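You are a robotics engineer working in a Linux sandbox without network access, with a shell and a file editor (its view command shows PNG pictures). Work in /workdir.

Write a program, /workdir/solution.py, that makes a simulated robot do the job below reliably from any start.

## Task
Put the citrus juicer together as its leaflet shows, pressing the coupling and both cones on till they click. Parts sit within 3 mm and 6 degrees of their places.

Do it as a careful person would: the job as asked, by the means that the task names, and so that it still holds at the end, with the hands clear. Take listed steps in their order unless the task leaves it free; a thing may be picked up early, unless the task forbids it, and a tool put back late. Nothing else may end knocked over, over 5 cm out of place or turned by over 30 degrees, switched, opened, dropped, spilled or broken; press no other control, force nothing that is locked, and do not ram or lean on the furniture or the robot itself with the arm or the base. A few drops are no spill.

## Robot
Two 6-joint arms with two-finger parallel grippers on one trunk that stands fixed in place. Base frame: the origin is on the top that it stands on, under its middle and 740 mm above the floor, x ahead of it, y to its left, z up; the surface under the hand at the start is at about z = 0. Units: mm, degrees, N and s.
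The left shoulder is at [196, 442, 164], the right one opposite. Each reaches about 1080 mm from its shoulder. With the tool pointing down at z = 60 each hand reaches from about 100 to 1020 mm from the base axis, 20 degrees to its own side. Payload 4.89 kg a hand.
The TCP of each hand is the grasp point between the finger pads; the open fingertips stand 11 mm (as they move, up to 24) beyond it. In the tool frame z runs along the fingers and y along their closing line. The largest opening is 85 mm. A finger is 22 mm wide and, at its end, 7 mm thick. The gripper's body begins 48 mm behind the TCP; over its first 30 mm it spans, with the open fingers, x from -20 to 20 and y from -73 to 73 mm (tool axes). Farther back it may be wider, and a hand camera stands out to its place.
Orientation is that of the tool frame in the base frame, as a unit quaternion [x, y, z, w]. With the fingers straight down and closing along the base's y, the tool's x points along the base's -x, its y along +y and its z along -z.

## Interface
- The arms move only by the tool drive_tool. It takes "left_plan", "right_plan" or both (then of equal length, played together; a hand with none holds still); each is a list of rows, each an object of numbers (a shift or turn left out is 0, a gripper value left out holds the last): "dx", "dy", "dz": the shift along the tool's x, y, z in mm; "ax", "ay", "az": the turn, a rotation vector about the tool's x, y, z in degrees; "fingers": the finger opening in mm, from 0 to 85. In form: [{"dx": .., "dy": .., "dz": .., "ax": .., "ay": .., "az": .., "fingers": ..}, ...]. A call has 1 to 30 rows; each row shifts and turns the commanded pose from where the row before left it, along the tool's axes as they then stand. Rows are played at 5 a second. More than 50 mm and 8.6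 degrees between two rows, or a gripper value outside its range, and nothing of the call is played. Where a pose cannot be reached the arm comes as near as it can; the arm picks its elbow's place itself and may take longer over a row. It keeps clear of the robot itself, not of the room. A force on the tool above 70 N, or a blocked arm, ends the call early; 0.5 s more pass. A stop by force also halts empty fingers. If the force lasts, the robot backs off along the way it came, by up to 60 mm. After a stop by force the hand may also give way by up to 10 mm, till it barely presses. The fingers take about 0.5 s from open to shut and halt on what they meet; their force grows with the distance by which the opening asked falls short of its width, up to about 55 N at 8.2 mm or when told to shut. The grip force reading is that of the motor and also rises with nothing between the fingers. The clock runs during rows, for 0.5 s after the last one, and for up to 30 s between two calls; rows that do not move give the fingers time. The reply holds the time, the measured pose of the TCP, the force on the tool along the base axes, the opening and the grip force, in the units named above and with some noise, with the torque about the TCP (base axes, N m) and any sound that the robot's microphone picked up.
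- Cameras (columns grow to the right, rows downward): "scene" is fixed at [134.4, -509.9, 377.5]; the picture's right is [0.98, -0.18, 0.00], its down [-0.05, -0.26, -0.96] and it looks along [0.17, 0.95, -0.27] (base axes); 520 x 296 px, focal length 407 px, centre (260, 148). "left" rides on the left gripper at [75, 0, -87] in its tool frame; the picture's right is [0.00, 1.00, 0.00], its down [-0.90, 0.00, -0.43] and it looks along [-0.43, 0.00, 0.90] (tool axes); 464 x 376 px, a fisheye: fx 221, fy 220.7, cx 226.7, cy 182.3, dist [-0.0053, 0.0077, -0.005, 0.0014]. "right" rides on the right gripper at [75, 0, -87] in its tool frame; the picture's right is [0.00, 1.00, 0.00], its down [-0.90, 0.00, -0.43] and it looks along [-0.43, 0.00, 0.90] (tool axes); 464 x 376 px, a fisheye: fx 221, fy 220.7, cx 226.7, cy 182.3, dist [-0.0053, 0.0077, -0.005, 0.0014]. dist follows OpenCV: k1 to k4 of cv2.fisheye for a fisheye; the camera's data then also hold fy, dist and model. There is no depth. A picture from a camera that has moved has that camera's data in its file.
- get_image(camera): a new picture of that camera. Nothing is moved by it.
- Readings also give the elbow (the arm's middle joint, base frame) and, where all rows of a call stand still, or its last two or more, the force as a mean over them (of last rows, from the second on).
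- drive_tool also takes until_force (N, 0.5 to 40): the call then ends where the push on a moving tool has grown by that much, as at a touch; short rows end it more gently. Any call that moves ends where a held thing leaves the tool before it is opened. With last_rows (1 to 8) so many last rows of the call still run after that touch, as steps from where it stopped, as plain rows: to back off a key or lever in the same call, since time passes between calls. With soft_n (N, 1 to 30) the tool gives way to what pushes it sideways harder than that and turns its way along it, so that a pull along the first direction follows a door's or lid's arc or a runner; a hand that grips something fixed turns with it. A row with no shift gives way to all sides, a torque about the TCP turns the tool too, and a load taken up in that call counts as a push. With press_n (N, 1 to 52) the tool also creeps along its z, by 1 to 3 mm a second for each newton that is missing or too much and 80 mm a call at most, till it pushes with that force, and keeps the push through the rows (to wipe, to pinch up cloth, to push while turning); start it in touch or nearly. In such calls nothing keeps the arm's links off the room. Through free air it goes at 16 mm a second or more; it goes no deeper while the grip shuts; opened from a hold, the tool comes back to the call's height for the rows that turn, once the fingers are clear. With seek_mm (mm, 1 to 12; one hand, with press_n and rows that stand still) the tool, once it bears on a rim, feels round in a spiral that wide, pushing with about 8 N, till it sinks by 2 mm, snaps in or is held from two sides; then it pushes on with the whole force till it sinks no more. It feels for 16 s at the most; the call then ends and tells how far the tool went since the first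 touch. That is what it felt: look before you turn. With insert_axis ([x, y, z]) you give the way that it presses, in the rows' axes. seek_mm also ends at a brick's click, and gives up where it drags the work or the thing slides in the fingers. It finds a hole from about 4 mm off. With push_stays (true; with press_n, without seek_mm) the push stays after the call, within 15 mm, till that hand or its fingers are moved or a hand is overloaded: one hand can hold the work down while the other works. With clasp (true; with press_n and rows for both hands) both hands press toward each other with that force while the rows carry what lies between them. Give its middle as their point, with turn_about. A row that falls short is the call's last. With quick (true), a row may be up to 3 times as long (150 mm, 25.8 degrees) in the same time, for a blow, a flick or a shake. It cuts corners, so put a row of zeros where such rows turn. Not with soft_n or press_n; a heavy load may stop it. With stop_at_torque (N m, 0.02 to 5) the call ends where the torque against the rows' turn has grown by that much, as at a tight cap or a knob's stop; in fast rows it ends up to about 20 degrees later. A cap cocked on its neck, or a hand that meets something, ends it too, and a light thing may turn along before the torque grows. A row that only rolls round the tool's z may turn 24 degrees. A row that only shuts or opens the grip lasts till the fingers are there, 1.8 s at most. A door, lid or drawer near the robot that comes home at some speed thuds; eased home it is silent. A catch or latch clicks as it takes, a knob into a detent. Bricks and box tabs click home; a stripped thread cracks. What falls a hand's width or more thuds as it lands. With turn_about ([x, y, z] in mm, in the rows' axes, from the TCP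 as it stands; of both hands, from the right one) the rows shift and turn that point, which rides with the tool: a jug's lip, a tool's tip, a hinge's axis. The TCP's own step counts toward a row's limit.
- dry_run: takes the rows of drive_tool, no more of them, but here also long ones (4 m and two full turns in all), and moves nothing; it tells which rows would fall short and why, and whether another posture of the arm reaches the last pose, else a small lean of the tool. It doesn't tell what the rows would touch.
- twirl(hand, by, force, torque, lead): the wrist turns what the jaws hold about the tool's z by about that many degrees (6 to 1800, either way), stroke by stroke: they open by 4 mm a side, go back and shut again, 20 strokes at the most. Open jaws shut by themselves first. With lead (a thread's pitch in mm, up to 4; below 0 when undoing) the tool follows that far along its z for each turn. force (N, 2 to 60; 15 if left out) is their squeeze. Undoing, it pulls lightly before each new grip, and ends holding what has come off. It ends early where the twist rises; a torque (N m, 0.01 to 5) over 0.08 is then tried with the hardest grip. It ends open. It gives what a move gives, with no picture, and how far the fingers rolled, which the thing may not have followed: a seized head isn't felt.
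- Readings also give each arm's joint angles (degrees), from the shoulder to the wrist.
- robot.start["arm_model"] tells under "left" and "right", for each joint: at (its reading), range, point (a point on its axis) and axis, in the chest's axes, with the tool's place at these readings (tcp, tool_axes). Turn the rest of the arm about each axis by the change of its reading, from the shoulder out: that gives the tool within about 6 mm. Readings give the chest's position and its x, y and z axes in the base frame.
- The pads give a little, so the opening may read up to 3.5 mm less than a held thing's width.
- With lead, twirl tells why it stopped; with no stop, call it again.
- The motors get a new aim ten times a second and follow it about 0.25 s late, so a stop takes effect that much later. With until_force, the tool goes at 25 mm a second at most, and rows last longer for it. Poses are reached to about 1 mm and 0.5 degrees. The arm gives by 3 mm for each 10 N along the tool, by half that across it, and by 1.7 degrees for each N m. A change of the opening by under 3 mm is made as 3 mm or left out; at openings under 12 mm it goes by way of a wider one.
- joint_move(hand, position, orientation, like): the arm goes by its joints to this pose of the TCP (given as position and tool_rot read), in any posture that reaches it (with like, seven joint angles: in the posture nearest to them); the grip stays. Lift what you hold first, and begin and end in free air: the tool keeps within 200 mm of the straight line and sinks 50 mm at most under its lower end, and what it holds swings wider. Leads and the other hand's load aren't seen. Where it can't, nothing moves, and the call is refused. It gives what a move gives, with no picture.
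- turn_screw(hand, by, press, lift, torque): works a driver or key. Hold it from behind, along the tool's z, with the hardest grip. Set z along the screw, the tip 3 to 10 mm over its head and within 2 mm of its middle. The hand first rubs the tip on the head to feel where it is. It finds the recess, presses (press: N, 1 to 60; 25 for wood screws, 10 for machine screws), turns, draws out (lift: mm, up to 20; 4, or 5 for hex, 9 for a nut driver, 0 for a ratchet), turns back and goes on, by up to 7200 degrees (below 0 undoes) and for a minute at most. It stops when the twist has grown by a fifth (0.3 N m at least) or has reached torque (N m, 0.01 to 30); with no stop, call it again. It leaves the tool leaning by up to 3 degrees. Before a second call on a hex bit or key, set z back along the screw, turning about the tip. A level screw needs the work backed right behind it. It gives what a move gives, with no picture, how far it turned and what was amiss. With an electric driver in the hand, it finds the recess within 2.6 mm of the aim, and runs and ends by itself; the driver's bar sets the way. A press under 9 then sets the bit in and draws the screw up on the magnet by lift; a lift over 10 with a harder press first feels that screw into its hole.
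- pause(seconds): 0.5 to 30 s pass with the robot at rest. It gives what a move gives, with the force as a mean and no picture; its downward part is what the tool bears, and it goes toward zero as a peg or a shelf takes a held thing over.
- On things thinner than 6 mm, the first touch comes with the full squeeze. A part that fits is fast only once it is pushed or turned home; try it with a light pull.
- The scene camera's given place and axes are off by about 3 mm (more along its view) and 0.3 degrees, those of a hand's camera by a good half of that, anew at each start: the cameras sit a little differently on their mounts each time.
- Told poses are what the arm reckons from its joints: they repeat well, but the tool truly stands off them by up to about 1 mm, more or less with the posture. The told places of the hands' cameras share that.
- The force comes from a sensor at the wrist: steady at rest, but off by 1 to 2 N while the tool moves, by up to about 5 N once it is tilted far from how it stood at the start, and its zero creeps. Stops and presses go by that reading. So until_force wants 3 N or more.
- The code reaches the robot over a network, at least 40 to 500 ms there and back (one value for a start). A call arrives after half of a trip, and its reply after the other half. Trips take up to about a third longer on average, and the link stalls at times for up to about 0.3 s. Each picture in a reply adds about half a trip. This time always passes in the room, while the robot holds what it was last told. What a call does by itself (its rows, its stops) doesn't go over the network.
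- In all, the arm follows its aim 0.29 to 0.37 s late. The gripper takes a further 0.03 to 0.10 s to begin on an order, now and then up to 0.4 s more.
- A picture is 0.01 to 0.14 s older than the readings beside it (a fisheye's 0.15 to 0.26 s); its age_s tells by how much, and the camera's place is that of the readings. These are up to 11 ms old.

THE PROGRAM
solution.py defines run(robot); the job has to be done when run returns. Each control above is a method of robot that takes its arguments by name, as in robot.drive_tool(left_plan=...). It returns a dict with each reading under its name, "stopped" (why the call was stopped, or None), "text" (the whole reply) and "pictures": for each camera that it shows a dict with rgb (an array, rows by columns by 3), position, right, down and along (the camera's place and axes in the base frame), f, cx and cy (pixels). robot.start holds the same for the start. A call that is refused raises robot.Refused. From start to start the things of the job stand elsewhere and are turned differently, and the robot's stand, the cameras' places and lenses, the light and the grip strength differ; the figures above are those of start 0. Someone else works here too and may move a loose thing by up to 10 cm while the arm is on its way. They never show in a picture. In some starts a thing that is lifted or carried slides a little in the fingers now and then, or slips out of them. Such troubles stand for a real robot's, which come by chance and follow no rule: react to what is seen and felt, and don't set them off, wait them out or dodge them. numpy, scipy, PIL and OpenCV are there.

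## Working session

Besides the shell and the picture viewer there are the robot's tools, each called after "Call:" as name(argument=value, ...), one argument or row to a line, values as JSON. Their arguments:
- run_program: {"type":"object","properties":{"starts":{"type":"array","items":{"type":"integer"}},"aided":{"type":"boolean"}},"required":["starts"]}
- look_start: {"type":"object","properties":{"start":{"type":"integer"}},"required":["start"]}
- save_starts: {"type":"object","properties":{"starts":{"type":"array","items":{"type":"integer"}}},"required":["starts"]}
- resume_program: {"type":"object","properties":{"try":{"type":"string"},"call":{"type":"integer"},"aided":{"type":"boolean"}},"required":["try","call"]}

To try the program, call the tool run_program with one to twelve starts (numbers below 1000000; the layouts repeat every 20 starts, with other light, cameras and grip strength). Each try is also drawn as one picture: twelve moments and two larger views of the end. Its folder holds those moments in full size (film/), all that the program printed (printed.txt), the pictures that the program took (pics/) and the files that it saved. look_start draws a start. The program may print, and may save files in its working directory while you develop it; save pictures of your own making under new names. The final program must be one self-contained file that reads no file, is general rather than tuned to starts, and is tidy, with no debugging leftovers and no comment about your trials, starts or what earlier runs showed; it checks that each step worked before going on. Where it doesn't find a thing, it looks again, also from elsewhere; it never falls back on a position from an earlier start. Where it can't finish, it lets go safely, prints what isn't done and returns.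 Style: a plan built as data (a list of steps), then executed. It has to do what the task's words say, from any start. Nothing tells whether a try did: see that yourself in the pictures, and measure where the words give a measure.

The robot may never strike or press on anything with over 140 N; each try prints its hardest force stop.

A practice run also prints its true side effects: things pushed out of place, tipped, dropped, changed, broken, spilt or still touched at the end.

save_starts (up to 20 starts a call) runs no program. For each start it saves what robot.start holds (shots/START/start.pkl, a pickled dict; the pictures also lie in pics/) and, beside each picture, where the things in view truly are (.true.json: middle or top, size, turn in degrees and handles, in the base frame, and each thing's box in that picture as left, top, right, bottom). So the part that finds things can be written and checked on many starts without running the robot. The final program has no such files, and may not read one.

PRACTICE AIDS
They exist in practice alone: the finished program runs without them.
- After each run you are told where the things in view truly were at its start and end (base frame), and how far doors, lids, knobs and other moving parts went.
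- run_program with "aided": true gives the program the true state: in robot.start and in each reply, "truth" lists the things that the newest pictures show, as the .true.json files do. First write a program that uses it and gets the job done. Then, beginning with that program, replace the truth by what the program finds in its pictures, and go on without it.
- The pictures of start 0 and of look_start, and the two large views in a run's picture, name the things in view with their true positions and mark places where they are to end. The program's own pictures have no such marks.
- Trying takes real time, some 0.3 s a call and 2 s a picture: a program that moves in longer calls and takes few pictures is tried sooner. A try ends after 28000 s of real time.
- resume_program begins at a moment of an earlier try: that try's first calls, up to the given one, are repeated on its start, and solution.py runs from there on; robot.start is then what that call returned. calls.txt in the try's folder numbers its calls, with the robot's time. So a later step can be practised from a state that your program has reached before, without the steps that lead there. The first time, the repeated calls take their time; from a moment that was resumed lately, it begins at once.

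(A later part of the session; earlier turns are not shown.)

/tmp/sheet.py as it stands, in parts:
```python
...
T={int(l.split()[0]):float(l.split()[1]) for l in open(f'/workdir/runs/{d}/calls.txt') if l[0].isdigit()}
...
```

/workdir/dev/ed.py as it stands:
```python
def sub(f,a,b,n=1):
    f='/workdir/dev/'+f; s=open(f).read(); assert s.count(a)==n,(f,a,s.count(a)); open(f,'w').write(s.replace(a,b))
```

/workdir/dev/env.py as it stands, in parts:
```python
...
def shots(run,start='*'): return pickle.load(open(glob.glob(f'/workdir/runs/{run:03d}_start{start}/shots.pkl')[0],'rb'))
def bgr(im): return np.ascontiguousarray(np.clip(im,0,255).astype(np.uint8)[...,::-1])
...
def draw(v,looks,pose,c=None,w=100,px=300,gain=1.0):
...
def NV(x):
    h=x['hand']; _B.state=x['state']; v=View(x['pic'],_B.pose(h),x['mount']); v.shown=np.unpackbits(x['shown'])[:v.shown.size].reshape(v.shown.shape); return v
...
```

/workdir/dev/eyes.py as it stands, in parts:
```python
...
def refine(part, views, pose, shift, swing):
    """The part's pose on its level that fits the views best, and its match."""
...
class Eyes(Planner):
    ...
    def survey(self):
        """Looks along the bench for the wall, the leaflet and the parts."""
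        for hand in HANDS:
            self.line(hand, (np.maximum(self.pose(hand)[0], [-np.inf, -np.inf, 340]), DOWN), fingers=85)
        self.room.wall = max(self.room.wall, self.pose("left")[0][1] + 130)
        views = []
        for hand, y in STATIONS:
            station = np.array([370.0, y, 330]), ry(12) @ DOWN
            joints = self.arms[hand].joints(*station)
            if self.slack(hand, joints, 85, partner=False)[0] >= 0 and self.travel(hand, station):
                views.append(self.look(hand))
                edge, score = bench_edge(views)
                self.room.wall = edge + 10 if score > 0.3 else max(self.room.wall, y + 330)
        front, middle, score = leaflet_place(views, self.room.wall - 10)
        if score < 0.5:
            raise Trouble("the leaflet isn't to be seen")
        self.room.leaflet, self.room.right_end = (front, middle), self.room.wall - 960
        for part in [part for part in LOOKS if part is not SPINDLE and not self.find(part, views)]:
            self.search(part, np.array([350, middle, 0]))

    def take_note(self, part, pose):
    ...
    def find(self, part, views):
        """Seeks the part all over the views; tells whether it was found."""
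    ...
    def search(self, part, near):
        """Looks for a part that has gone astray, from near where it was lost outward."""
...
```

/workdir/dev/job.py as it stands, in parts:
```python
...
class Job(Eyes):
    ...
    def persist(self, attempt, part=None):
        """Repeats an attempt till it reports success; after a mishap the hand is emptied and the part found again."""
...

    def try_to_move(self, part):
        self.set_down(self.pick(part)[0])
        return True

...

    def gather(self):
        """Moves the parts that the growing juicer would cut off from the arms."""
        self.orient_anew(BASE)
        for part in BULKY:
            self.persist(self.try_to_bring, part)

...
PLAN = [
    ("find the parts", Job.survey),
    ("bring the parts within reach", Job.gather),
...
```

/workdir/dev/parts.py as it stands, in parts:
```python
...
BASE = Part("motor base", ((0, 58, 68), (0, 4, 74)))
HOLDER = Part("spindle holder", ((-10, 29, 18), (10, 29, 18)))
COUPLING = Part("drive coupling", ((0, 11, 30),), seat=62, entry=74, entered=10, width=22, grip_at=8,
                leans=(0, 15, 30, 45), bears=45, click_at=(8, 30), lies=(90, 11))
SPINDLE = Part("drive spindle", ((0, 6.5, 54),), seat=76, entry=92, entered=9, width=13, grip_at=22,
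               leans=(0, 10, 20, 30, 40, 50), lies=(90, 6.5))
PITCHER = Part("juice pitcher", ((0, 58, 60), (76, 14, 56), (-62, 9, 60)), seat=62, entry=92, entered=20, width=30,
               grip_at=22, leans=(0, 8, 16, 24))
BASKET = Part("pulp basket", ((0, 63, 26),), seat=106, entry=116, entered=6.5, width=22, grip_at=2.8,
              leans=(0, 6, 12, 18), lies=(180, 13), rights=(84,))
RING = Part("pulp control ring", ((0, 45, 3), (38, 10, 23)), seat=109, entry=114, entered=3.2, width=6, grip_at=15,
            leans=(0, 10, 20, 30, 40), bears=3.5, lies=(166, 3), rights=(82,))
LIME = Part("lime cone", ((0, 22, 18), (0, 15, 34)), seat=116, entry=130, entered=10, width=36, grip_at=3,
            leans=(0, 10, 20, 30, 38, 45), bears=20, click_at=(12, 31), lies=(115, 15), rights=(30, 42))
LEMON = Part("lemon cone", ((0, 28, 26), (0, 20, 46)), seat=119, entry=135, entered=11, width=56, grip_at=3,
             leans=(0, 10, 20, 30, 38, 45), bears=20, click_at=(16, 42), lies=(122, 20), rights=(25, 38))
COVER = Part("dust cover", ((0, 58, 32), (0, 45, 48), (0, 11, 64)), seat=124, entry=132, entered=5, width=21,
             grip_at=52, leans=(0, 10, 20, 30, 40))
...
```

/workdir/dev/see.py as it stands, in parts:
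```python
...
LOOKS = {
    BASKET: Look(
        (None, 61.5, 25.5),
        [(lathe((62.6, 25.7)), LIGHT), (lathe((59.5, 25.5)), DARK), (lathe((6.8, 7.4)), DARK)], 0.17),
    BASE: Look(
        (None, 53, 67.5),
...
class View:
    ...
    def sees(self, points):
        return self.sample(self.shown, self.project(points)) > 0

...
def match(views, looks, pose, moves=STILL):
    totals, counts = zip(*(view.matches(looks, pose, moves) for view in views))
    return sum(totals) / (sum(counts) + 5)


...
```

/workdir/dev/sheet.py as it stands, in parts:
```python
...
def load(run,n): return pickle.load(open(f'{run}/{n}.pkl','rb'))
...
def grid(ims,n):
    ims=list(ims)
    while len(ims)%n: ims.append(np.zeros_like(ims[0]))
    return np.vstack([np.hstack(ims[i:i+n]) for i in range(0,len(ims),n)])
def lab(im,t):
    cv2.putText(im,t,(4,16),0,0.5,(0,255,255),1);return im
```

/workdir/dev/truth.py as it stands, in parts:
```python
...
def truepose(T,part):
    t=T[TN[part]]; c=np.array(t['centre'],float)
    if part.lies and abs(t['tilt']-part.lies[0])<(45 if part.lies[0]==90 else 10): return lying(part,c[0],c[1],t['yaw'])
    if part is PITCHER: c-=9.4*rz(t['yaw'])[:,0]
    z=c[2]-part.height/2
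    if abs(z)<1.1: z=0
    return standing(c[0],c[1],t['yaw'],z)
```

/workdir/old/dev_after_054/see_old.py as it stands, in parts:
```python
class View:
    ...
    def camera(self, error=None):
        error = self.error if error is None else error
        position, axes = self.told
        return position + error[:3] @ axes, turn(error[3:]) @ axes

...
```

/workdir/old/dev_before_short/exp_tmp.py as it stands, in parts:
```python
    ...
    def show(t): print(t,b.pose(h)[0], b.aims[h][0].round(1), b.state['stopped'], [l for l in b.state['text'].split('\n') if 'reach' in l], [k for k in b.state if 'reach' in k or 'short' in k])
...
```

```bash
cd /workdir && cat runs/061_start527/printed.txt | cut -c1-200 | head -30; grep -n "fit lemon" runs/061_start527/log.txt | head; awk '/fit lemon/{f=1} f' runs/061_start527/log.txt | grep -v "^ *[0-9]* *\. \[" | cut -c1-170 | head -90
```

```text
258: 602  fit lemon cone
 602  fit lemon cone
 602   pick lemon cone
 602    orient lemon cone None at [318.3 356.9  23. ] yaw 0 ERR [-0.7 -0.1  0. ] yaw 117 tilt 0
 602    choose right seat lean 0 w 56
 605    grip r 70.0 -> 70.0 [178.6 118.8 199.2] [1.2 0.5 1.3]
 610    look 46 r [254. 393. 199.]
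 610    track lemon cone True 0.8 at [319.7 356.3  23. ] yaw 0 ERR [ 0.7 -0.7  0. ] yaw 117 tilt 0
 615    look 47 r [255. 394. 154.]
 615    track lemon cone True 0.74 at [319.7 356.5  23. ] yaw 0 ERR [ 0.7 -0.5  0. ] yaw 117 tilt 0
 622    grip r 0 -> 56.0 [319.8 356.6  22.8] [0.4 0.4 0.6]
 624    heard thud
 624    STOPPED stopped in row 3 (right hand): the held thing left the tool; the commanded pose is now the measured one
Trying again: a part slipped out of the right hand.
 626   put_back lemon cone
 627    grip r 0 -> 0.0 [319.8 356.4 132.7] [1.  0.4 0.3]
 629    grip r 64 -> 63.6 [319.8 356.4 132.7] [1.2 0.4 0.3]
 631   retrieve lemon cone
 631    search lemon cone
 638      look 48 r [314. 355. 264.]
 638     find lemon cone True at [488.2 348.   23. ] yaw 0 ERR [-1.8  0.  26. ] yaw -130 tilt 180
 638     examine lemon cone
 647       look 49 r [562. 341. 165.]
 659       look 50 r [450. 412. 170.]
 666       look 51 r [456. 300. 156.]
 666      find lemon cone False at [488.2 348.   23. ] yaw 0 ERR [-315.8   41.   -20. ] yaw -26 tilt 3
 672      look 52 r [236. 374. 248.]
 672     find lemon cone False at [488.2 348.   23. ] yaw 0 ERR [-310.8   41.   -16. ] yaw -32 tilt 20
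 679      look 53 r [418. 405. 256.]
 679     find lemon cone False at [488.2 348.   23. ] yaw 0 ERR [-296.8   41.   -15. ] yaw -25 tilt 9
 689      look 54 r [231. 230. 274.]
 689     find lemon cone False at [488.2 348.   23. ] yaw 0 ERR [-307.8   39.   -17. ] yaw -24 tilt 8
 695      look 55 r [429. 228. 271.]
 695     find lemon cone False at [488.2 348.   23. ] yaw 0 ERR [-332.8   38.   -17. ] yaw -25 tilt 5
 705      look 56 r [234.  54. 255.]
 705     find lemon cone False at [488.2 348.   23. ] yaw 0 ERR [-325.8   35.   -15. ] yaw -37 tilt 8
 711      look 57 r [436.  55. 255.]
 711     find lemon cone False at [488.2 348.   23. ] yaw 0 ERR [-333.8   35.   -14. ] yaw -39 tilt 10
 717      look 58 r [ 232. -116.  258.]
 717     find lemon cone False at [488.2 348.   23. ] yaw 0 ERR [-326.8   34.   -13. ] yaw -38 tilt 10
 722      look 59 r [ 432. -120.  269.]
 722     find lemon cone False at [488.2 348.   23. ] yaw 0 ERR [-330.8   34.   -12. ] yaw -38 tilt 10
 727      look 60 r [ 221. -294.  255.]
 727     find lemon cone False at [488.2 348.   23. ] yaw 0 ERR [-329.8   34.   -12. ] yaw -38 tilt 10
 734      look 61 r [ 427. -277.  258.]
 734     find lemon cone False at [488.2 348.   23. ] yaw 0 ERR [-332.8   33.   -11. ] yaw -39 tilt 9
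Trying again: the lemon cone isn't to be seen.
 734   retrieve lemon cone
 734    search lemon cone
 742      look 62 l [489. 346. 252.]
 742     find lemon cone False at [488.2 348.   23. ] yaw 0 ERR [-331.8   32.   -10. ] yaw -38 tilt 10
 747      look 63 l [415. 394. 253.]
 747     find lemon cone False at [488.2 348.   23. ] yaw 0 ERR [-325.8   32.   -10. ] yaw -39 tilt 10
 753      look 64 l [416. 227. 271.]
 753     find lemon cone False at [488.2 348.   23. ] yaw 0 ERR [-329.8   32.    -9. ] yaw -38 tilt 10
 758      look 65 l [229. 407. 300.]
 758     find lemon cone False at [488.2 348.   23. ] yaw 0 ERR [-334.8   31.    -8. ] yaw -39 tilt 10
 763      look 66 l [239. 238. 277.]
 763     find lemon cone False at [488.2 348.   23. ] yaw 0 ERR [-328.8   31.    -8. ] yaw -38 tilt 10
 770      look 67 r [444.  51. 262.]
 770     find lemon cone False at [488.2 348.   23. ] yaw 0 ERR [-328.8   30.    -7. ] yaw -38 tilt 10
 780      look 68 r [246.  59. 274.]
 780     find lemon cone False at [488.2 348.   23. ] yaw 0 ERR [-332.8   30.    -6. ] yaw -38 tilt 10
 786      look 69 r [ 430. -112.  269.]
 786     find lemon cone False at [488.2 348.   23. ] yaw 0 ERR [-325.8   29.    -5. ] yaw -39 tilt 9
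 791      look 70 r [ 226. -118.  253.]
 791     find lemon cone False at [488.2 348.   23. ] yaw 0 ERR [-334.8   29.    -4. ] yaw -38 tilt 9
 796      look 71 r [ 409. -289.  257.]
 796     find lemon cone False at [488.2 348.   23. ] yaw 0 ERR [-326.8   28.    -4. ] yaw -39 tilt 10
 801      look 72 r [ 240. -267.  254.]
 801     find lemon cone False at [488.2 348.   23. ] yaw 0 ERR [-333.8   28.    -3. ] yaw -39 tilt 10
Trying again: the lemon cone isn't to be seen.
 801   retrieve lemon cone
 801    search lemon cone
 809      look 73 l [490. 336. 275.]
 809     find lemon cone False at [488.2 348.   23. ] yaw 0 ERR [-328.8   27.    -2. ] yaw -38 tilt 10
 814      look 74 l [398. 385. 249.]
 814     find lemon cone False at [488.2 348.   23. ] yaw 0 ERR [-332.8   27.    -2. ] yaw -39 tilt 10
 818      look 75 l [440. 232. 267.]
 818     find lemon cone False at [488.2 348.   23. ] yaw 0 ERR [-333.8   27.     0. ] yaw -39 tilt 10
 824      look 76 l [243. 358. 259.]
 824     find lemon cone False at [488.2 348.   23. ] yaw 0 ERR [-333.8   27.     0. ] yaw -39 tilt 10
 829      look 77 l [225. 230. 271.]
 829     find lemon cone False at [488.2 348.   23. ] yaw 0 ERR [-331.8   26.     0. ] yaw -39 tilt 10
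 838      look 78 l [434.  59. 258.]
 838     find lemon cone False at [488.2 348.   23. ] yaw 0 ERR [-332.8   26.     0. ] yaw -38 tilt 10
 847      look 79 l [226.  43. 258.]
 847     find lemon cone False at [488.2 348.   23. ] yaw 0 ERR [-333.8   25.     2. ] yaw -38 tilt 10
 858      look 80 r [ 414. -112.  260.]
 858     find lemon cone False at [488.2 348.   23. ] yaw 0 ERR [-328.8   24.     4. ] yaw -39 tilt 10
 863      look 81 r [ 239. -124.  257.]
```

View /workdir/runs/061_start527/film.png

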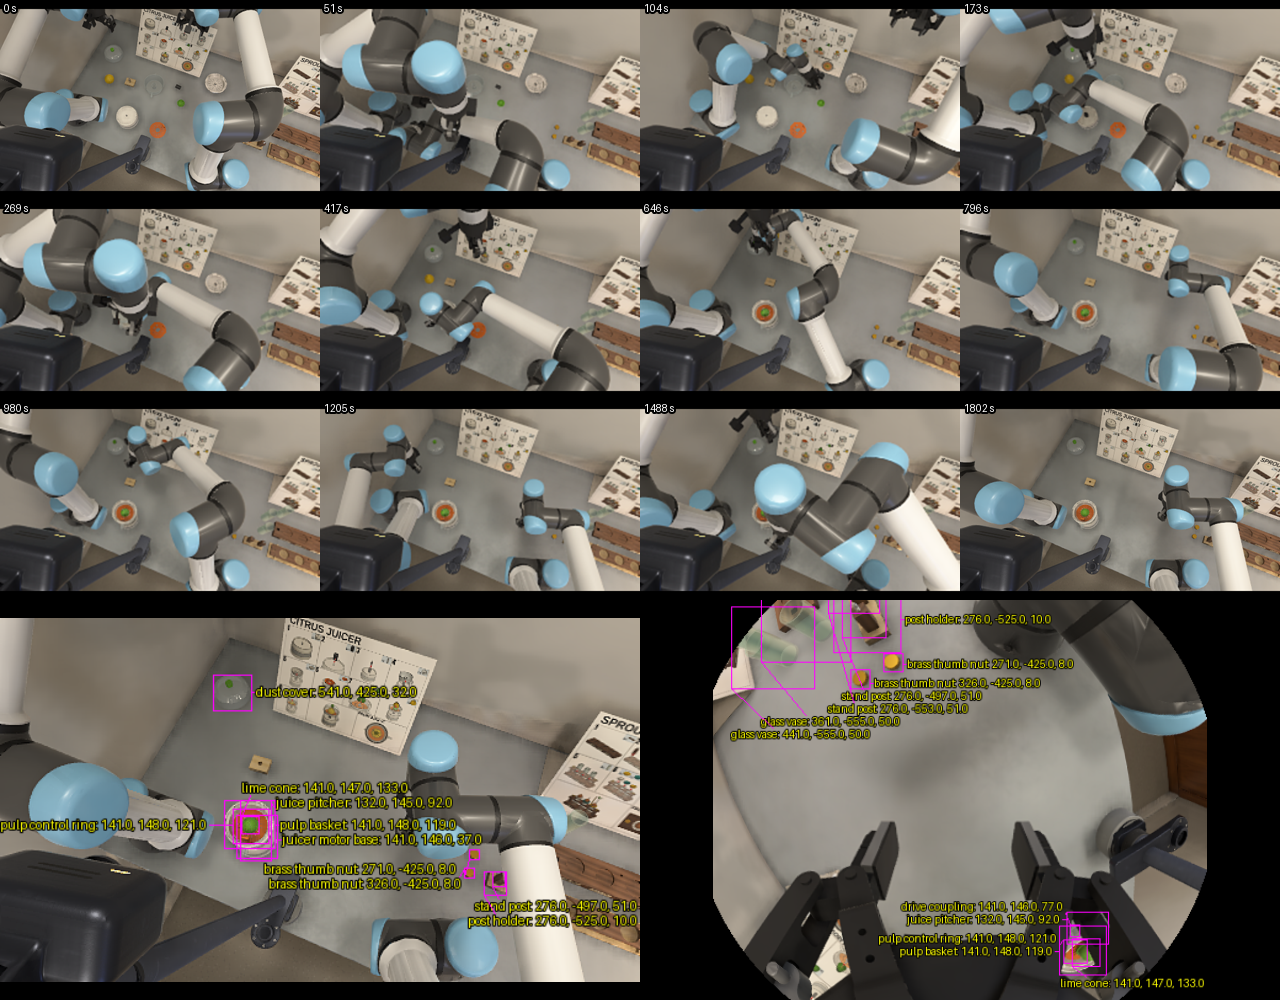

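```bash
cd /workdir && awk '$1>=619 && $1<=667' runs/061_start527/log.txt | cut -c1-170 | head -40; cat > /tmp/a.py <<'E'
exec(open('/workdir/dev/env.py').read())
S=shots(61,527)
for i in range(46,56): t=S[i]['truth'].get('lemon cone'); print(i,S[i]['state']['time_s'],t and (t['centre'],t['tilt'],t['yaw']), 'lemon cone' in S[i]['seen'] if S[i]['seen'] else None)
ims=[lab(bgr(S[i]['pic']['rgb']),str(i)) for i in range(47,53)]
cv2.imwrite('v/a.png',grid(ims,3))
E
python3 /tmp/a.py
```

```text
 622    grip r 0 -> 56.0 [319.8 356.6  22.8] [0.4 0.4 0.6]
 624    heard thud
 624    STOPPED stopped in row 3 (right hand): the held thing left the tool; the commanded pose is now the measured one
 626   put_back lemon cone
 627    grip r 0 -> 0.0 [319.8 356.4 132.7] [1.  0.4 0.3]
 629    grip r 64 -> 63.6 [319.8 356.4 132.7] [1.2 0.4 0.3]
 631   retrieve lemon cone
 631    search lemon cone
 638      look 48 r [314. 355. 264.]
 638     find lemon cone True at [488.2 348.   23. ] yaw 0 ERR [-1.8  0.  26. ] yaw -130 tilt 180
 638     examine lemon cone
 647       look 49 r [562. 341. 165.]
 659       look 50 r [450. 412. 170.]
 666       look 51 r [456. 300. 156.]
 666      find lemon cone False at [488.2 348.   23. ] yaw 0 ERR [-315.8   41.   -20. ] yaw -26 tilt 3
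46 610.2 ([319.0, 357.0, 23.0], 0, -117.0) True
47 615.1 ([319.0, 357.0, 23.0], 0, -117.0) True
48 637.7 ([490.0, 348.0, -3.0], 180, 130.0) True
49 647.4 ([781.0, 307.0, 26.0], 71, 72.0) True
50 659.4 ([820.0, 308.0, 43.0], 4, 35.0) True
51 666.3 ([804.0, 307.0, 43.0], 3, 26.0) True
52 671.8 ([799.0, 307.0, 39.0], 20, 32.0) True
53 678.9 ([785.0, 307.0, 38.0], 9, 25.0) True
54 688.8 ([796.0, 309.0, 40.0], 8, 24.0) True
55 694.6 ([821.0, 310.0, 40.0], 5, 25.0) True
```

View /workdir/v/a.png

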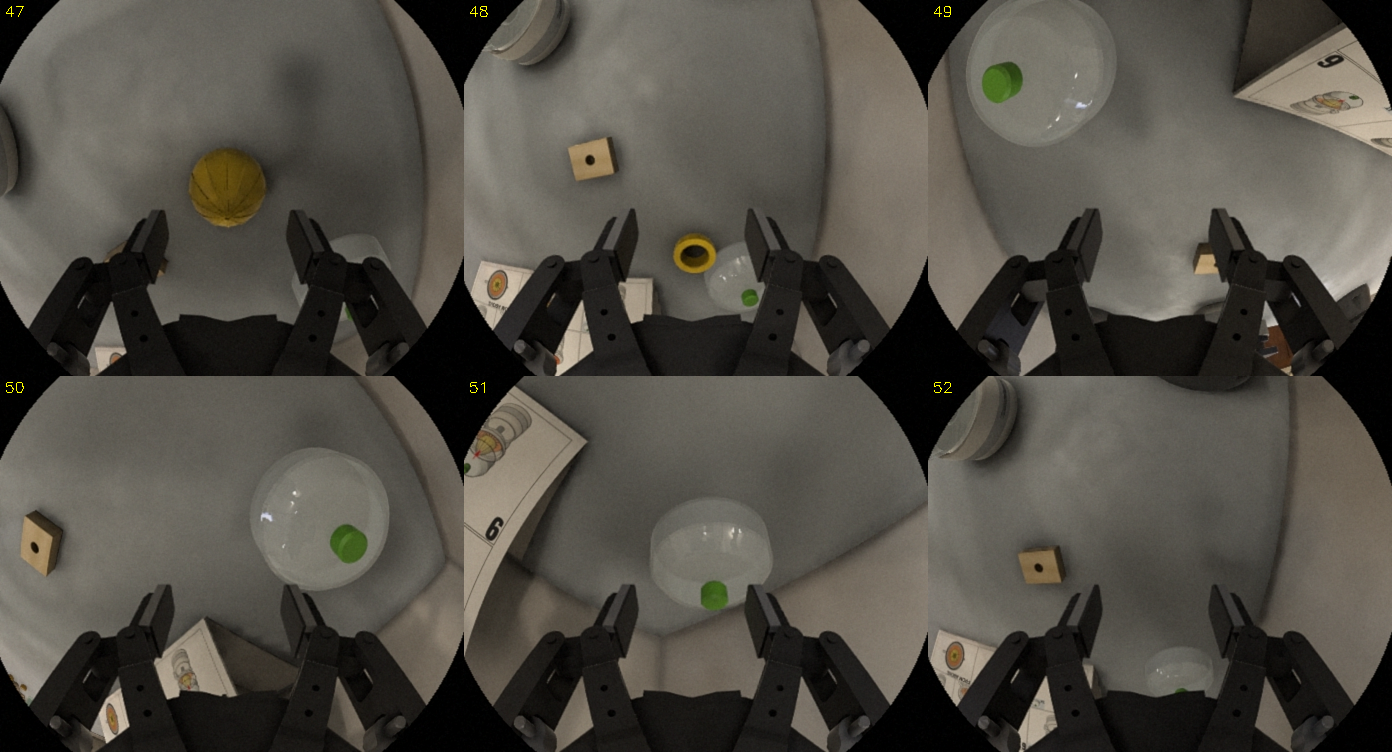

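```bash
cd /workdir && cat > /tmp/a.py <<'E'
exec(open('/workdir/dev/env.py').read())
D=pickle.load(open('/tmp/surveys.pkl','rb'))
S=D[326];Vs=[NV(x) for x in S]; T={}
for x in S: T.update(x['truth'])
P=truepose(T,BASKET); print(T['pulp basket'])
ims=[]
for i,v in enumerate(Vs):
    p,sc=refine(BASKET,[v],P,8,35)
    print(i,np.round(p[0]-P[0],1),round(sc,2),[round(float(match([v],[o],p)[0]),2) for o in LOOKS[BASKET].outlines])
    ims.append(lab(draw(v,[],P,P[0]+[0,0,20],220,300),str(i)))
cv2.imwrite('v/a.png',grid(ims,5))
# distribution of the survey scores
class Rb: start=_start
sc={p:[] for p in (BASKET,BASE,PITCHER,RING,LEMON,LIME,COVER,HOLDER,COUPLING)}
for s,S in D.items():
    Vs=[NV(x) for x in S]; T={}
    for x in S: T.update(x['truth'])
    for part in sc:
        P=truepose(T,part)
        near=sorted([v for v in Vs if v.sees(P[0][None])[0]],key=lambda v:math.dist(v.camera[0],P[0]))[:3]
        if near: sc[part].append((refine(part,near,P,4,10)[1],s))
for p in sc: print(p.name,LOOKS[p].enough,[(round(float(a),2),s) for a,s in sorted(sc[p])[:5]],round(float(np.median([a for a,_ in sc[p]])),2))
E
time python3 /tmp/a.py
```

```text
{'name': 'pulp basket', 'centre': [450.0, -4.0, 13.0], 'size': [125.0, 125.0, 26.0], 'yaw': -74.0, 'tilt': 0, 'foot_top_z': [0.0, 26.0]}
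0 [-2.7  0.8  0. ] 0.3 [0.64, -0.11, 0.54]
1 [-2.  -0.4  0. ] 0.34 [0.68, -0.09, 0.6]
2 [-0.8 -5.7  0. ] 0.28 [0.61, -0.16, 0.59]
3 [-1.1 -8.4  0. ] 0.23 [0.5, -0.12, 0.53]
4 [ -1.  -10.2   0. ] 0.14 [0.41, -0.21, 0.45]
pulp basket 0.17 [(0.16, 326), (0.21, 372), (0.23, 281), (0.23, 475), (0.23, 452)] 0.31
motor base 0.21 [(0.3, 508), (0.3, 18), (0.33, 447), (0.33, 467), (0.34, 261)] 0.47
juice pitcher 0.14 [(0.16, 507), (0.2, 250), (0.2, 8), (0.21, 447), (0.21, 470)] 0.29
pulp control ring 0.5 [(0.83, 471), (0.86, 326), (0.86, 208), (0.86, 102), (0.87, 508)] 0.9
lemon cone 0.55 [(0.74, 326), (0.75, 366), (0.75, 208), (0.76, 333), (0.77, 507)] 0.81
lime cone 0.55 [(0.78, 18), (0.79, 326), (0.79, 454), (0.8, 244), (0.8, 420)] 0.84
dust cover 0.5 [(0.67, 353), (0.71, 473), (0.71, 453), (0.71, 250), (0.72, 367)] 0.79
spindle holder 0.4 [(0.63, 508), (0.63, 306), (0.64, 431), (0.64, 223), (0.64, 423)] 0.69
drive coupling 0.55 [(0.68, 306), (0.7, 248), (0.7, 208), (0.71, 326), (0.72, 506)] 0.77
real	0m57.129s
user	0m54.430s
sys	0m1.691s
```

View /workdir/v/a.png

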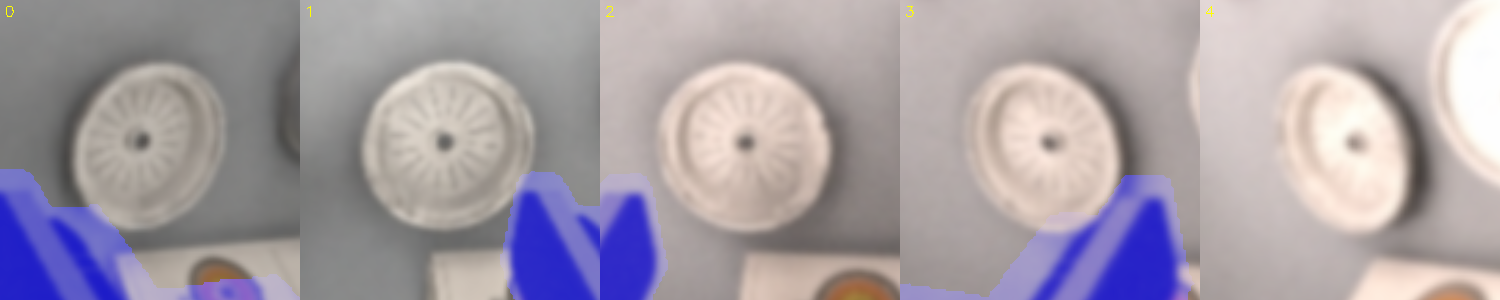

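```bash
cd /workdir && cat > /tmp/e.py <<'E'
exec(open('/workdir/dev/ed.py').read())
sub('eyes.py','''        """Looks along the bench for the wall, the leaflet and the parts."""''','''        """Looks along the bench for the wall, the leaflet and the parts; returns the parts that didn't show."""''')
sub('eyes.py','''        for part in [part for part in LOOKS if part is not SPINDLE and not self.find(part, views)]:
            self.search(part, np.array([350, middle, 0]))
''','''        return [part for part in LOOKS if part is not SPINDLE and not self.find(part, views)]
''')
sub('job.py','''    def try_to_move(self, part):
''','''    def try_to_find(self, part):
        self.search(part, np.array([350, self.room.leaflet[1], 0]))
        return True

    def try_to_move(self, part):
''')
sub('job.py','''    def gather(self):
''','''    def take_stock(self):
        for part in self.survey():
            self.persist(self.try_to_find, part)

    def gather(self):
''')
sub('job.py','Job.survey)','Job.take_stock)')
E
python3 /tmp/e.py; cat mk.sh; cat dev/aid.py | sed -n 4,98p | cut -c1-200 | grep -n "survey\|PLAN" ; cat dev/kin.py | head -40
```

```text
#!/bin/bash
cd /workdir; CORE="dev/kin.py dev/motion.py dev/parts.py dev/plan.py dev/see.py dev/eyes.py dev/job.py"
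if [ "$1" = final ]; then cat $CORE > solution.py; else cat $CORE dev/truth.py dev/aid.py ${1:-dev/exp.py} > solution.py; fi
python3 -c "import ast;ast.parse(open('solution.py').read())"; wc -l solution.py
80:_wrap('survey',lambda s,p,r,a:f'wall {s.room.wall} leaflet {s.room.leaflet}')
94:        for _,step,*a in PLAN: getattr(job,step.__name__)(*a)
"""Puts the citrus juicer together as its leaflet shows.

The job is the list PLAN at the end of this file. The hand cameras find the parts by matching their outlines; each
part is carried on a path that keeps clear of everything known, felt into its seat, pressed till it clicks where it
has to, and looked at again. A part that slips, falls or has been moved is sought anew.

Lengths are in mm, angles in degrees and forces in N. A pose is a pair of a position and a rotation matrix, in the
base frame unless said otherwise; most functions also take stacks of poses.
"""

import copy
import functools
import itertools
import math
from dataclasses import dataclass
from typing import NamedTuple

import cv2
import numpy as np
from scipy import ndimage
from scipy.sparse.csgraph import shortest_path
from scipy.spatial.transform import Rotation

# ---- Geometry and the arms -------------------------------------------------------------------------------------------

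UP = np.array([0.0, 0.0, 1.0])
DOWN = np.diag([-1.0, 1.0, -1.0])
HANDS = ("left", "right")


def turn(vector):
    return Rotation.from_rotvec(vector, degrees=True).as_matrix()


def turn_of(matrix):
    return Rotation.from_matrix(matrix).as_rotvec(degrees=True)


def rz(angle):
    return turn([0.0, 0.0, angle])
```

```bash
cd /workdir && cat dev/motion.py
```

```text
# ---- Moving without touching anything --------------------------------------------------------------------------------


class Trouble(Exception):
    """A step didn't work out."""


# Balls that enclose the robot's trunk and mast.
MAST = np.vstack([np.linspace([12, 0, 110, 22], [-160, 0, 780, 22], 24),
                  [[-145, 0, 900, 85], [0, 0, 40, 45], [50, 0, 100, 32], [-40, 0, 100, 32]]])
HEADROOM = 100.0
BERTH = 4.0
FELL_SHORT = "out of reach"


def from_corner(side, top):
    return np.where((side > 0) & (top > 0), np.hypot(side, top), np.maximum(side, top))


class Room:
    """What the arms keep clear of: the wall, the leaflet, the bench's far side, and the parts as upright posts."""

    def __init__(self):
        self.posts = {}
        self.wall = 560.0
        self.leaflet = None
        self.right_end = None
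        self.berth = BERTH

    def from_fixtures(self, points, radii):
        x, y, z = np.moveaxis(points, -1, 0)
        gaps = [self.wall - 10 - y]
        if self.leaflet is None:
            gaps.append(np.maximum(450 - x, z - 280))
        else:
            front, middle = self.leaflet
            slope = (front - x) * 0.885 + z * 0.466
            gaps.append(np.maximum.reduce([slope, z - 268, np.abs(y - middle) - 213]) - 8 - self.berth)
            gaps.append(np.maximum.reduce([slope, z - 268, y - self.right_end + 40]) - 8 - self.berth)
            gaps.append(np.maximum(z - 25, y - self.right_end))
            gaps.append(np.maximum(z - 115, y - self.right_end + 60))
            gaps.append(front + 190 - x)
        return (np.minimum.reduce(gaps) - radii).min(axis=1)

    def things_at(self, point):
        return [thing for thing, posts in self.posts.items()
                if any(math.dist(post[:2], point[:2]) < post[2] + 4 for post in posts)]

    def from_things(self, points, radii, skip=()):
        x, y, z = np.moveaxis(points, -1, 0)
        gaps = np.full(x.shape, np.inf)
        posts = [post for thing, own in self.posts.items() if thing not in skip for post in own]
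        for px, py, radius, height in posts:
            gaps = np.minimum(gaps, from_corner(np.hypot(x - px, y - py) - radius, z - height) - self.berth)
        return (gaps - radii).min(axis=1)


def rows_through(poses):
    rows = []
    for (p, axes), (q, next_axes) in zip(poses, poses[1:]):
        values = [*(axes.T @ (q - p)), *turn_of(axes.T @ next_axes)]
        rows.append(dict(zip(("dx", "dy", "dz", "ax", "ay", "az"), map(float, values))))
    return rows


def blend(start, end, share):
    return start[0] + share * (end[0] - start[0]), turn(share * turn_of(end[1] @ start[1].T)) @ start[1]


def apart(first, second):
    return np.linalg.norm(first[0] - second[0]), np.linalg.norm(turn_of(first[1] @ second[1].T))


def straight(start, end, step):
    distance, angle = apart(start, end)
    count = max(1, math.ceil(distance / step), math.ceil(angle / 7.8))
    return [blend(start, end, (i + 1) / count) for i in range(count)]


class Body:
    """The two arms: their readings, their clearances and their moves."""

    def __init__(self, robot):
        self.robot = robot
        self.state = robot.start
        self.arms = {hand: Arm(hand, robot.start) for hand in HANDS}
        self.room = Room()
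        self.loads = {hand: () for hand in HANDS}
        self.aims = {hand: self.pose(hand) for hand in HANDS}
        self.cutoffs = {hand: -np.inf for hand in HANDS}
        self.dead_ends = {hand: [] for hand in HANDS}
        self.clicks = 0
        self.random = np.random.default_rng(0)

    def other(self, hand):
        return HANDS[1 - HANDS.index(hand)]

    def pose(self, hand):
        return np.array(self.state[hand + "_position"]), Rotation.from_quat(self.state[hand + "_tool_rot"]).as_matrix()

    def joints(self, hand):
        return np.delete(self.state[hand + "_joint angles"], 2)

    def gap(self, hand):
        return self.state[hand + "_finger_gap"]

    def shape(self, hand):
        return self.arms[hand].balls(self.joints(hand), self.gap(hand), self.loads[hand])

    def margins(self, hand, joints, gap, load=(), skip=(), partner=True):
        """For each posture, its least clearance from things and the robot itself, and its height over the bench."""
        arm = self.arms[hand]
        joints = np.atleast_2d(joints)
        result = np.full((2, len(joints)), -999.0)
        low, high = np.minimum(arm.low, self.joints(hand)), np.maximum(arm.high, self.joints(hand))
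        valid = ((joints >= low) & (joints <= high)).all(axis=1)
        if not valid.any():
            return result
        groups = arm.balls(joints[valid], gap, load)
        moving, wrist, tool = joined(groups[1:]), joined(groups[5:]), joined(groups[8:])
        beside = self.shape(self.other(hand))
        result[0, valid] = np.minimum.reduce([
            between(joined(groups[:3]), joined(slimmed(groups[5:]))) - 34,
            between(joined(groups[4:6]), (tool[0][:, 2:], tool[1][2:])) - 25,
            between(moving, (MAST[None, :, :3], MAST[:, 3])) - 12,
            between(joined(slimmed(groups[1:])), joined(beside if partner else beside[:1])) - 40,
            self.room.from_fixtures(*joined(groups[2:])),
            self.room.from_things(*moving, skip)])
        result[1, valid] = (wrist[0][..., 2] - wrist[1])[:, wrist[1] > 8].min(axis=1)
        return result

    def slack(self, *posture, **options):
        return self.margins(*posture, **options).min(axis=0)

    def force(self, hand):
        return np.array(self.state[hand + "_force"])

    def listen(self, reply):
        self.clicks += any(word in str(reply.get("heard", "")) for word in ("snap", "click"))
        return reply

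    def drive(self, hand, rows, **options):
        """Plays the rows; returns why they ended early, if they did."""
        for first in range(0, len(rows), 30):
            try:
                self.state = self.listen(self.robot.drive_tool(**{hand + "_plan": rows[first:first + 30]}, **options))
            except self.robot.Refused as refusal:
                self.aims[hand] = self.pose(hand)
                raise Trouble(f"a move was refused ({refusal})") from refusal
            if self.state["stopped"] or FELL_SHORT in self.state["text"]:
                self.aims[hand] = self.pose(hand)
                return self.state["stopped"] or FELL_SHORT
        return None

    def follow(self, hand, poses, fingers=None, **options):
        """Drives through the poses. Rows count from the commanded pose, which is kept track of here."""
        rows = rows_through([self.aims[hand], *poses])
        if fingers is not None:
            rows[0]["fingers"] = float(fingers)
        self.aims[hand] = poses[-1]
        return self.drive(hand, rows, **options)

    def advance(self, hand, pose, step, fingers=None, **guard):
        """Moves straight toward the pose, in several goes near the robot's own body; tells whether it was stopped."""
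        for _ in range(8):
            ended = self.follow(hand, straight(self.aims[hand], pose, step), fingers, **guard)
            if ended != FELL_SHORT:
                return bool(ended)
        self.give_up(hand, pose)

    def line(self, hand, pose, step=40.0, fingers=None):
        """Moves straight to the pose; on the way down, slowly and ready to stop at a touch."""
        guard = {"until_force": 12} if pose[0][2] < self.aims[hand][0][2] - 5 else {}
        if self.advance(hand, pose, step, fingers, **guard):
            self.give_up(hand, pose)

    def give_up(self, hand, pose):
        """Ends the attempt; unless a slip was the reason, postures like this one are avoided in the next."""
        if "left the tool" in str(self.state["stopped"]):
            raise Trouble(f"a part slipped out of the {hand} hand")
        self.dead_ends[hand].append(self.arms[hand].joints(*pose))
        raise Trouble(f"the {hand} arm didn't get through")

    def shift(self, hand, height, step=40.0):
        self.line(hand, raised(self.aims[hand], height), step)

    def feel(self, hand, pose, step):
        """Moves toward the pose until something is touched; tells whether it was."""
        return self.advance(hand, pose, step, until_force=3.5)

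    def settle(self, hand):
        """Lets a free hand come to rest, so that further moves count from where it truly is."""
        self.state = self.listen(self.robot.pause(seconds=0.5))
        self.aims[hand] = self.pose(hand)

    def grip(self, hand, gap):
        for _ in range(2):
            if not self.drive(hand, [{"fingers": float(gap)}, {}, {}]):
                break

    def spread(self, hand, gap):
        """Sets the opening of empty fingers, from higher up where they would brush against something."""
        for _ in range(3):
            shapes = [self.arms[hand].balls(self.joints(hand), opening)[-2]
                      for opening in np.linspace(self.gap(hand), gap, 5)]
            if self.room.from_things(*joined(shapes))[0] > 2:
                break
            self.shift(hand, 25)
        if abs(self.gap(hand) - gap) > 1:
            self.grip(hand, gap)

    def route(self, hand, start, goal):
        """Postures from start to goal between which the arm stays clear, or None."""
        arm = self.arms[hand]

        def margins(joints):
            return self.margins(hand, joints, self.gap(hand), self.loads[hand]) - [[0], [HEADROOM]]

        def free(a, b):
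            along = np.linspace(0, 1, int(np.abs(b - a).max() / 2.5) + 3)
            least = np.minimum(ends[:, :1] * (a is start) * (1 - along), ends[:, 1:] * (b is goal) * along) - 1
            return (margins(a + along[:, None] * (b - a)) >= least).all()

        ends = np.minimum(margins([start, goal]), 0)
        if free(start, goal):
            return [start, goal]
        nodes = [start, goal]
        for spread in (8, 18, 35):
            share = self.random.uniform(0, 1, (60, 1)).round(1).clip(0, 1)
            share[:15], share[15:30] = 0, 1
            position, axes = arm.pose(start + share * (goal - start))
            position += self.random.normal(0, 3 * spread, (60, 3)) + UP * self.random.uniform(20, 220, (60, 1))
            vias = arm.joints(position, axes)
            vias[:, 5] = (start + share * (goal - start))[:, 5] + self.random.normal(0, spread, 60)
            nodes += list(vias[margins(vias).min(axis=0) > 5][:30])
            table = np.array(nodes)
            cost = np.linalg.norm((table[:, None] - table) * [1, 1, 1, 0.6, 0.6, 0.3], axis=-1) + 10
            known = set()
            for _ in range(150):
                before = shortest_path(cost, indices=0, return_predecessors=True)[1]
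                if before[1] < 0:
                    break
                chain = [1]
                while chain[0] != 0:
                    chain.insert(0, before[chain[0]])
                for i, j in zip(chain, chain[1:]):
                    if (i, j) not in known and not free(nodes[i], nodes[j]):
                        cost[i, j] = cost[j, i] = np.inf
                        break
                    known.add((i, j))
                else:
                    return [nodes[i] for i in chain]
        return None

    def sweep(self, hand, route, step=44.0, angle=7.5, sinking=12.0):
        """The route as tool poses that are a row apart, closer where the tool sinks toward the bench."""
        fine = np.vstack([np.linspace(a, b, int(np.abs(b - a).max() / 0.12) + 2) for a, b in zip(route, route[1:])])
        position, axes = self.arms[hand].pose(fine)
        swing = np.degrees(Rotation.from_matrix(axes[1:] @ axes[:-1].transpose(0, 2, 1)).magnitude())
        drop = -np.diff(position[:, 2]) * (position[1:, 2] < 230)
        stride = np.linalg.norm(np.diff(position, axis=0), axis=1)
        effort = np.append(0, np.cumsum(np.maximum.reduce([stride / step, swing / angle, drop / sinking])))
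        marks = np.linspace(0, effort[-1], math.ceil(effort[-1] * 1.08) + 2)
        picks = np.searchsorted(effort, marks).clip(0, len(fine) - 1)
        return list(zip(position[picks], axes[picks]))

    def in_reach(self, hand, poses):
        if len(poses) > 31:
            poses = [poses[i] for i in np.linspace(0, len(poses) - 1, 31).round().astype(int)]
        rows = rows_through([self.pose(hand)] + poses[1:])
        return "fall short" not in self.listen(self.robot.dry_run(**{hand + "_plan": rows}))["text"]

    def travel_to(self, hand, goal):
        for _ in range(3):
            route = self.route(hand, self.joints(hand), goal)
            if route is None:
                break
            poses = self.sweep(hand, route)
            if not self.in_reach(hand, poses):
                continue
            ended = self.follow(hand, straight(self.aims[hand], poses[1], 46) + poses[2:])
            if apart(self.pose(hand), poses[-1])[0] > 4:
                self.settle(hand)
            if ended not in (None, FELL_SHORT):
                self.give_up(hand, poses[-1])
            if apart(self.pose(hand), poses[-1])[0] < 15:
                return True
        return False

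    def make_room(self, hand, joints):
        """Moves the other arm away from the postures that this one will take; tells whether there is room."""
        idle = self.other(hand)
        worker = joined(slimmed(self.arms[hand].balls(joints, self.gap(hand), self.loads[hand])[1:]))
        rests = np.array([[heading, lift, 55 - lift, 55, 90, 0]
                          for heading in range(-60, 91, 15) for lift in (-12, 0)], float)
        rests = rests[(self.slack(idle, rests, 85) > 5) & (rests[:, 0] > self.cutoffs[idle])]
        shapes = joined(self.arms[idle].balls(rests, 85))
        room = np.array([between(worker, (points[None], shapes[1])).min() for points in shapes[0]])
        wanted = np.clip(room.max(initial=0) - 15, 42, 110)
        present = between(worker, joined(self.shape(idle))).min()
        if present > wanted and self.joints(idle)[0] > self.cutoffs[idle]:
            return True
        order = np.argsort(-np.minimum(room, 200) + 0.1 * np.abs(rests[:, 0]))
        return any(self.travel_to(idle, rests[i]) for i in order[:4] if room[i] > 40) or present > 42

    def travel(self, hand, pose, then=()):
        """Takes the hand to the pose, with the other arm out of the way of that one and of those that follow."""
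        joints = self.arms[hand].joints(*stacked([pose, *then]))
        if self.make_room(hand, joints) and self.travel_to(hand, joints[0]):
            return True
        way = np.vstack([np.linspace(self.joints(hand), joints[0], 8)[1:], joints])
        return self.make_room(hand, way) and self.travel_to(hand, joints[0])

    def reach(self, hand, pose, then=()):
        if not self.travel(hand, pose, then):
            self.give_up(hand, pose)
```

```bash
cd /workdir && ./mk.sh final && awk 'length>120' solution.py | wc -l; python3 -m pyflakes solution.py 2>&1 | head; grep -n "open(\|pickle\|truth\|TODO\|debug" solution.py | head; python3 - <<'E'
import ast,re
src=open('/workdir/solution.py').read()
t=ast.parse(src)
names=[n.name for n in ast.walk(t) if isinstance(n,(ast.FunctionDef,ast.ClassDef))]+[x.id for n in t.body if isinstance(n,ast.Assign) for tg in n.targets for x in ast.walk(tg) if isinstance(x,ast.Name)]
print([n for n in set(names) if len(re.findall(r'\b'+n+r'\b',src))<2])
E
cp solution.py old/solution_062.py; cat dev/ends.py
```

```text
2211 solution.py
0
python3.13: No module named pyflakes
[]
exec(open('/workdir/dev/env.py').read())
for run in map(int,sys.argv[1:]):
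  for s,S in allshots(run):
    L=open(f'/workdir/runs/{run:03d}_start{s}/log.txt').read()
    if 'DONE' not in L: continue
    T=S[-1]['truth']; P={p:truepose(T,p) for p in ORDER}; b=P[BASE]
    d=lambda p,q:math.dist(P[p][0][:2],P[q][0][:2])
    print(run,'%4d'%s,'to base:',*['%s %.1f'%(p.name.split()[-2 if p in(LIME,LEMON) else -1][:4],d(p,BASE)) for p in (PITCHER,BASKET,RING,LEMON,COVER)],'| parent: b %.1f r %.1f c %.1f'%(d(BASKET,PITCHER),d(RING,BASKET),d(COVER,BASKET)),
      '| yaw p-b %d r-p %d r-b %d'%(wrap(yaw_of(P[PITCHER])-yaw_of(b)),wrap(yaw_of(P[RING])-yaw_of(P[PITCHER])),wrap(yaw_of(P[RING])-yaw_of(b))),'tilts',[T[TN[p]]['tilt'] for p in ORDER[1:]])
```

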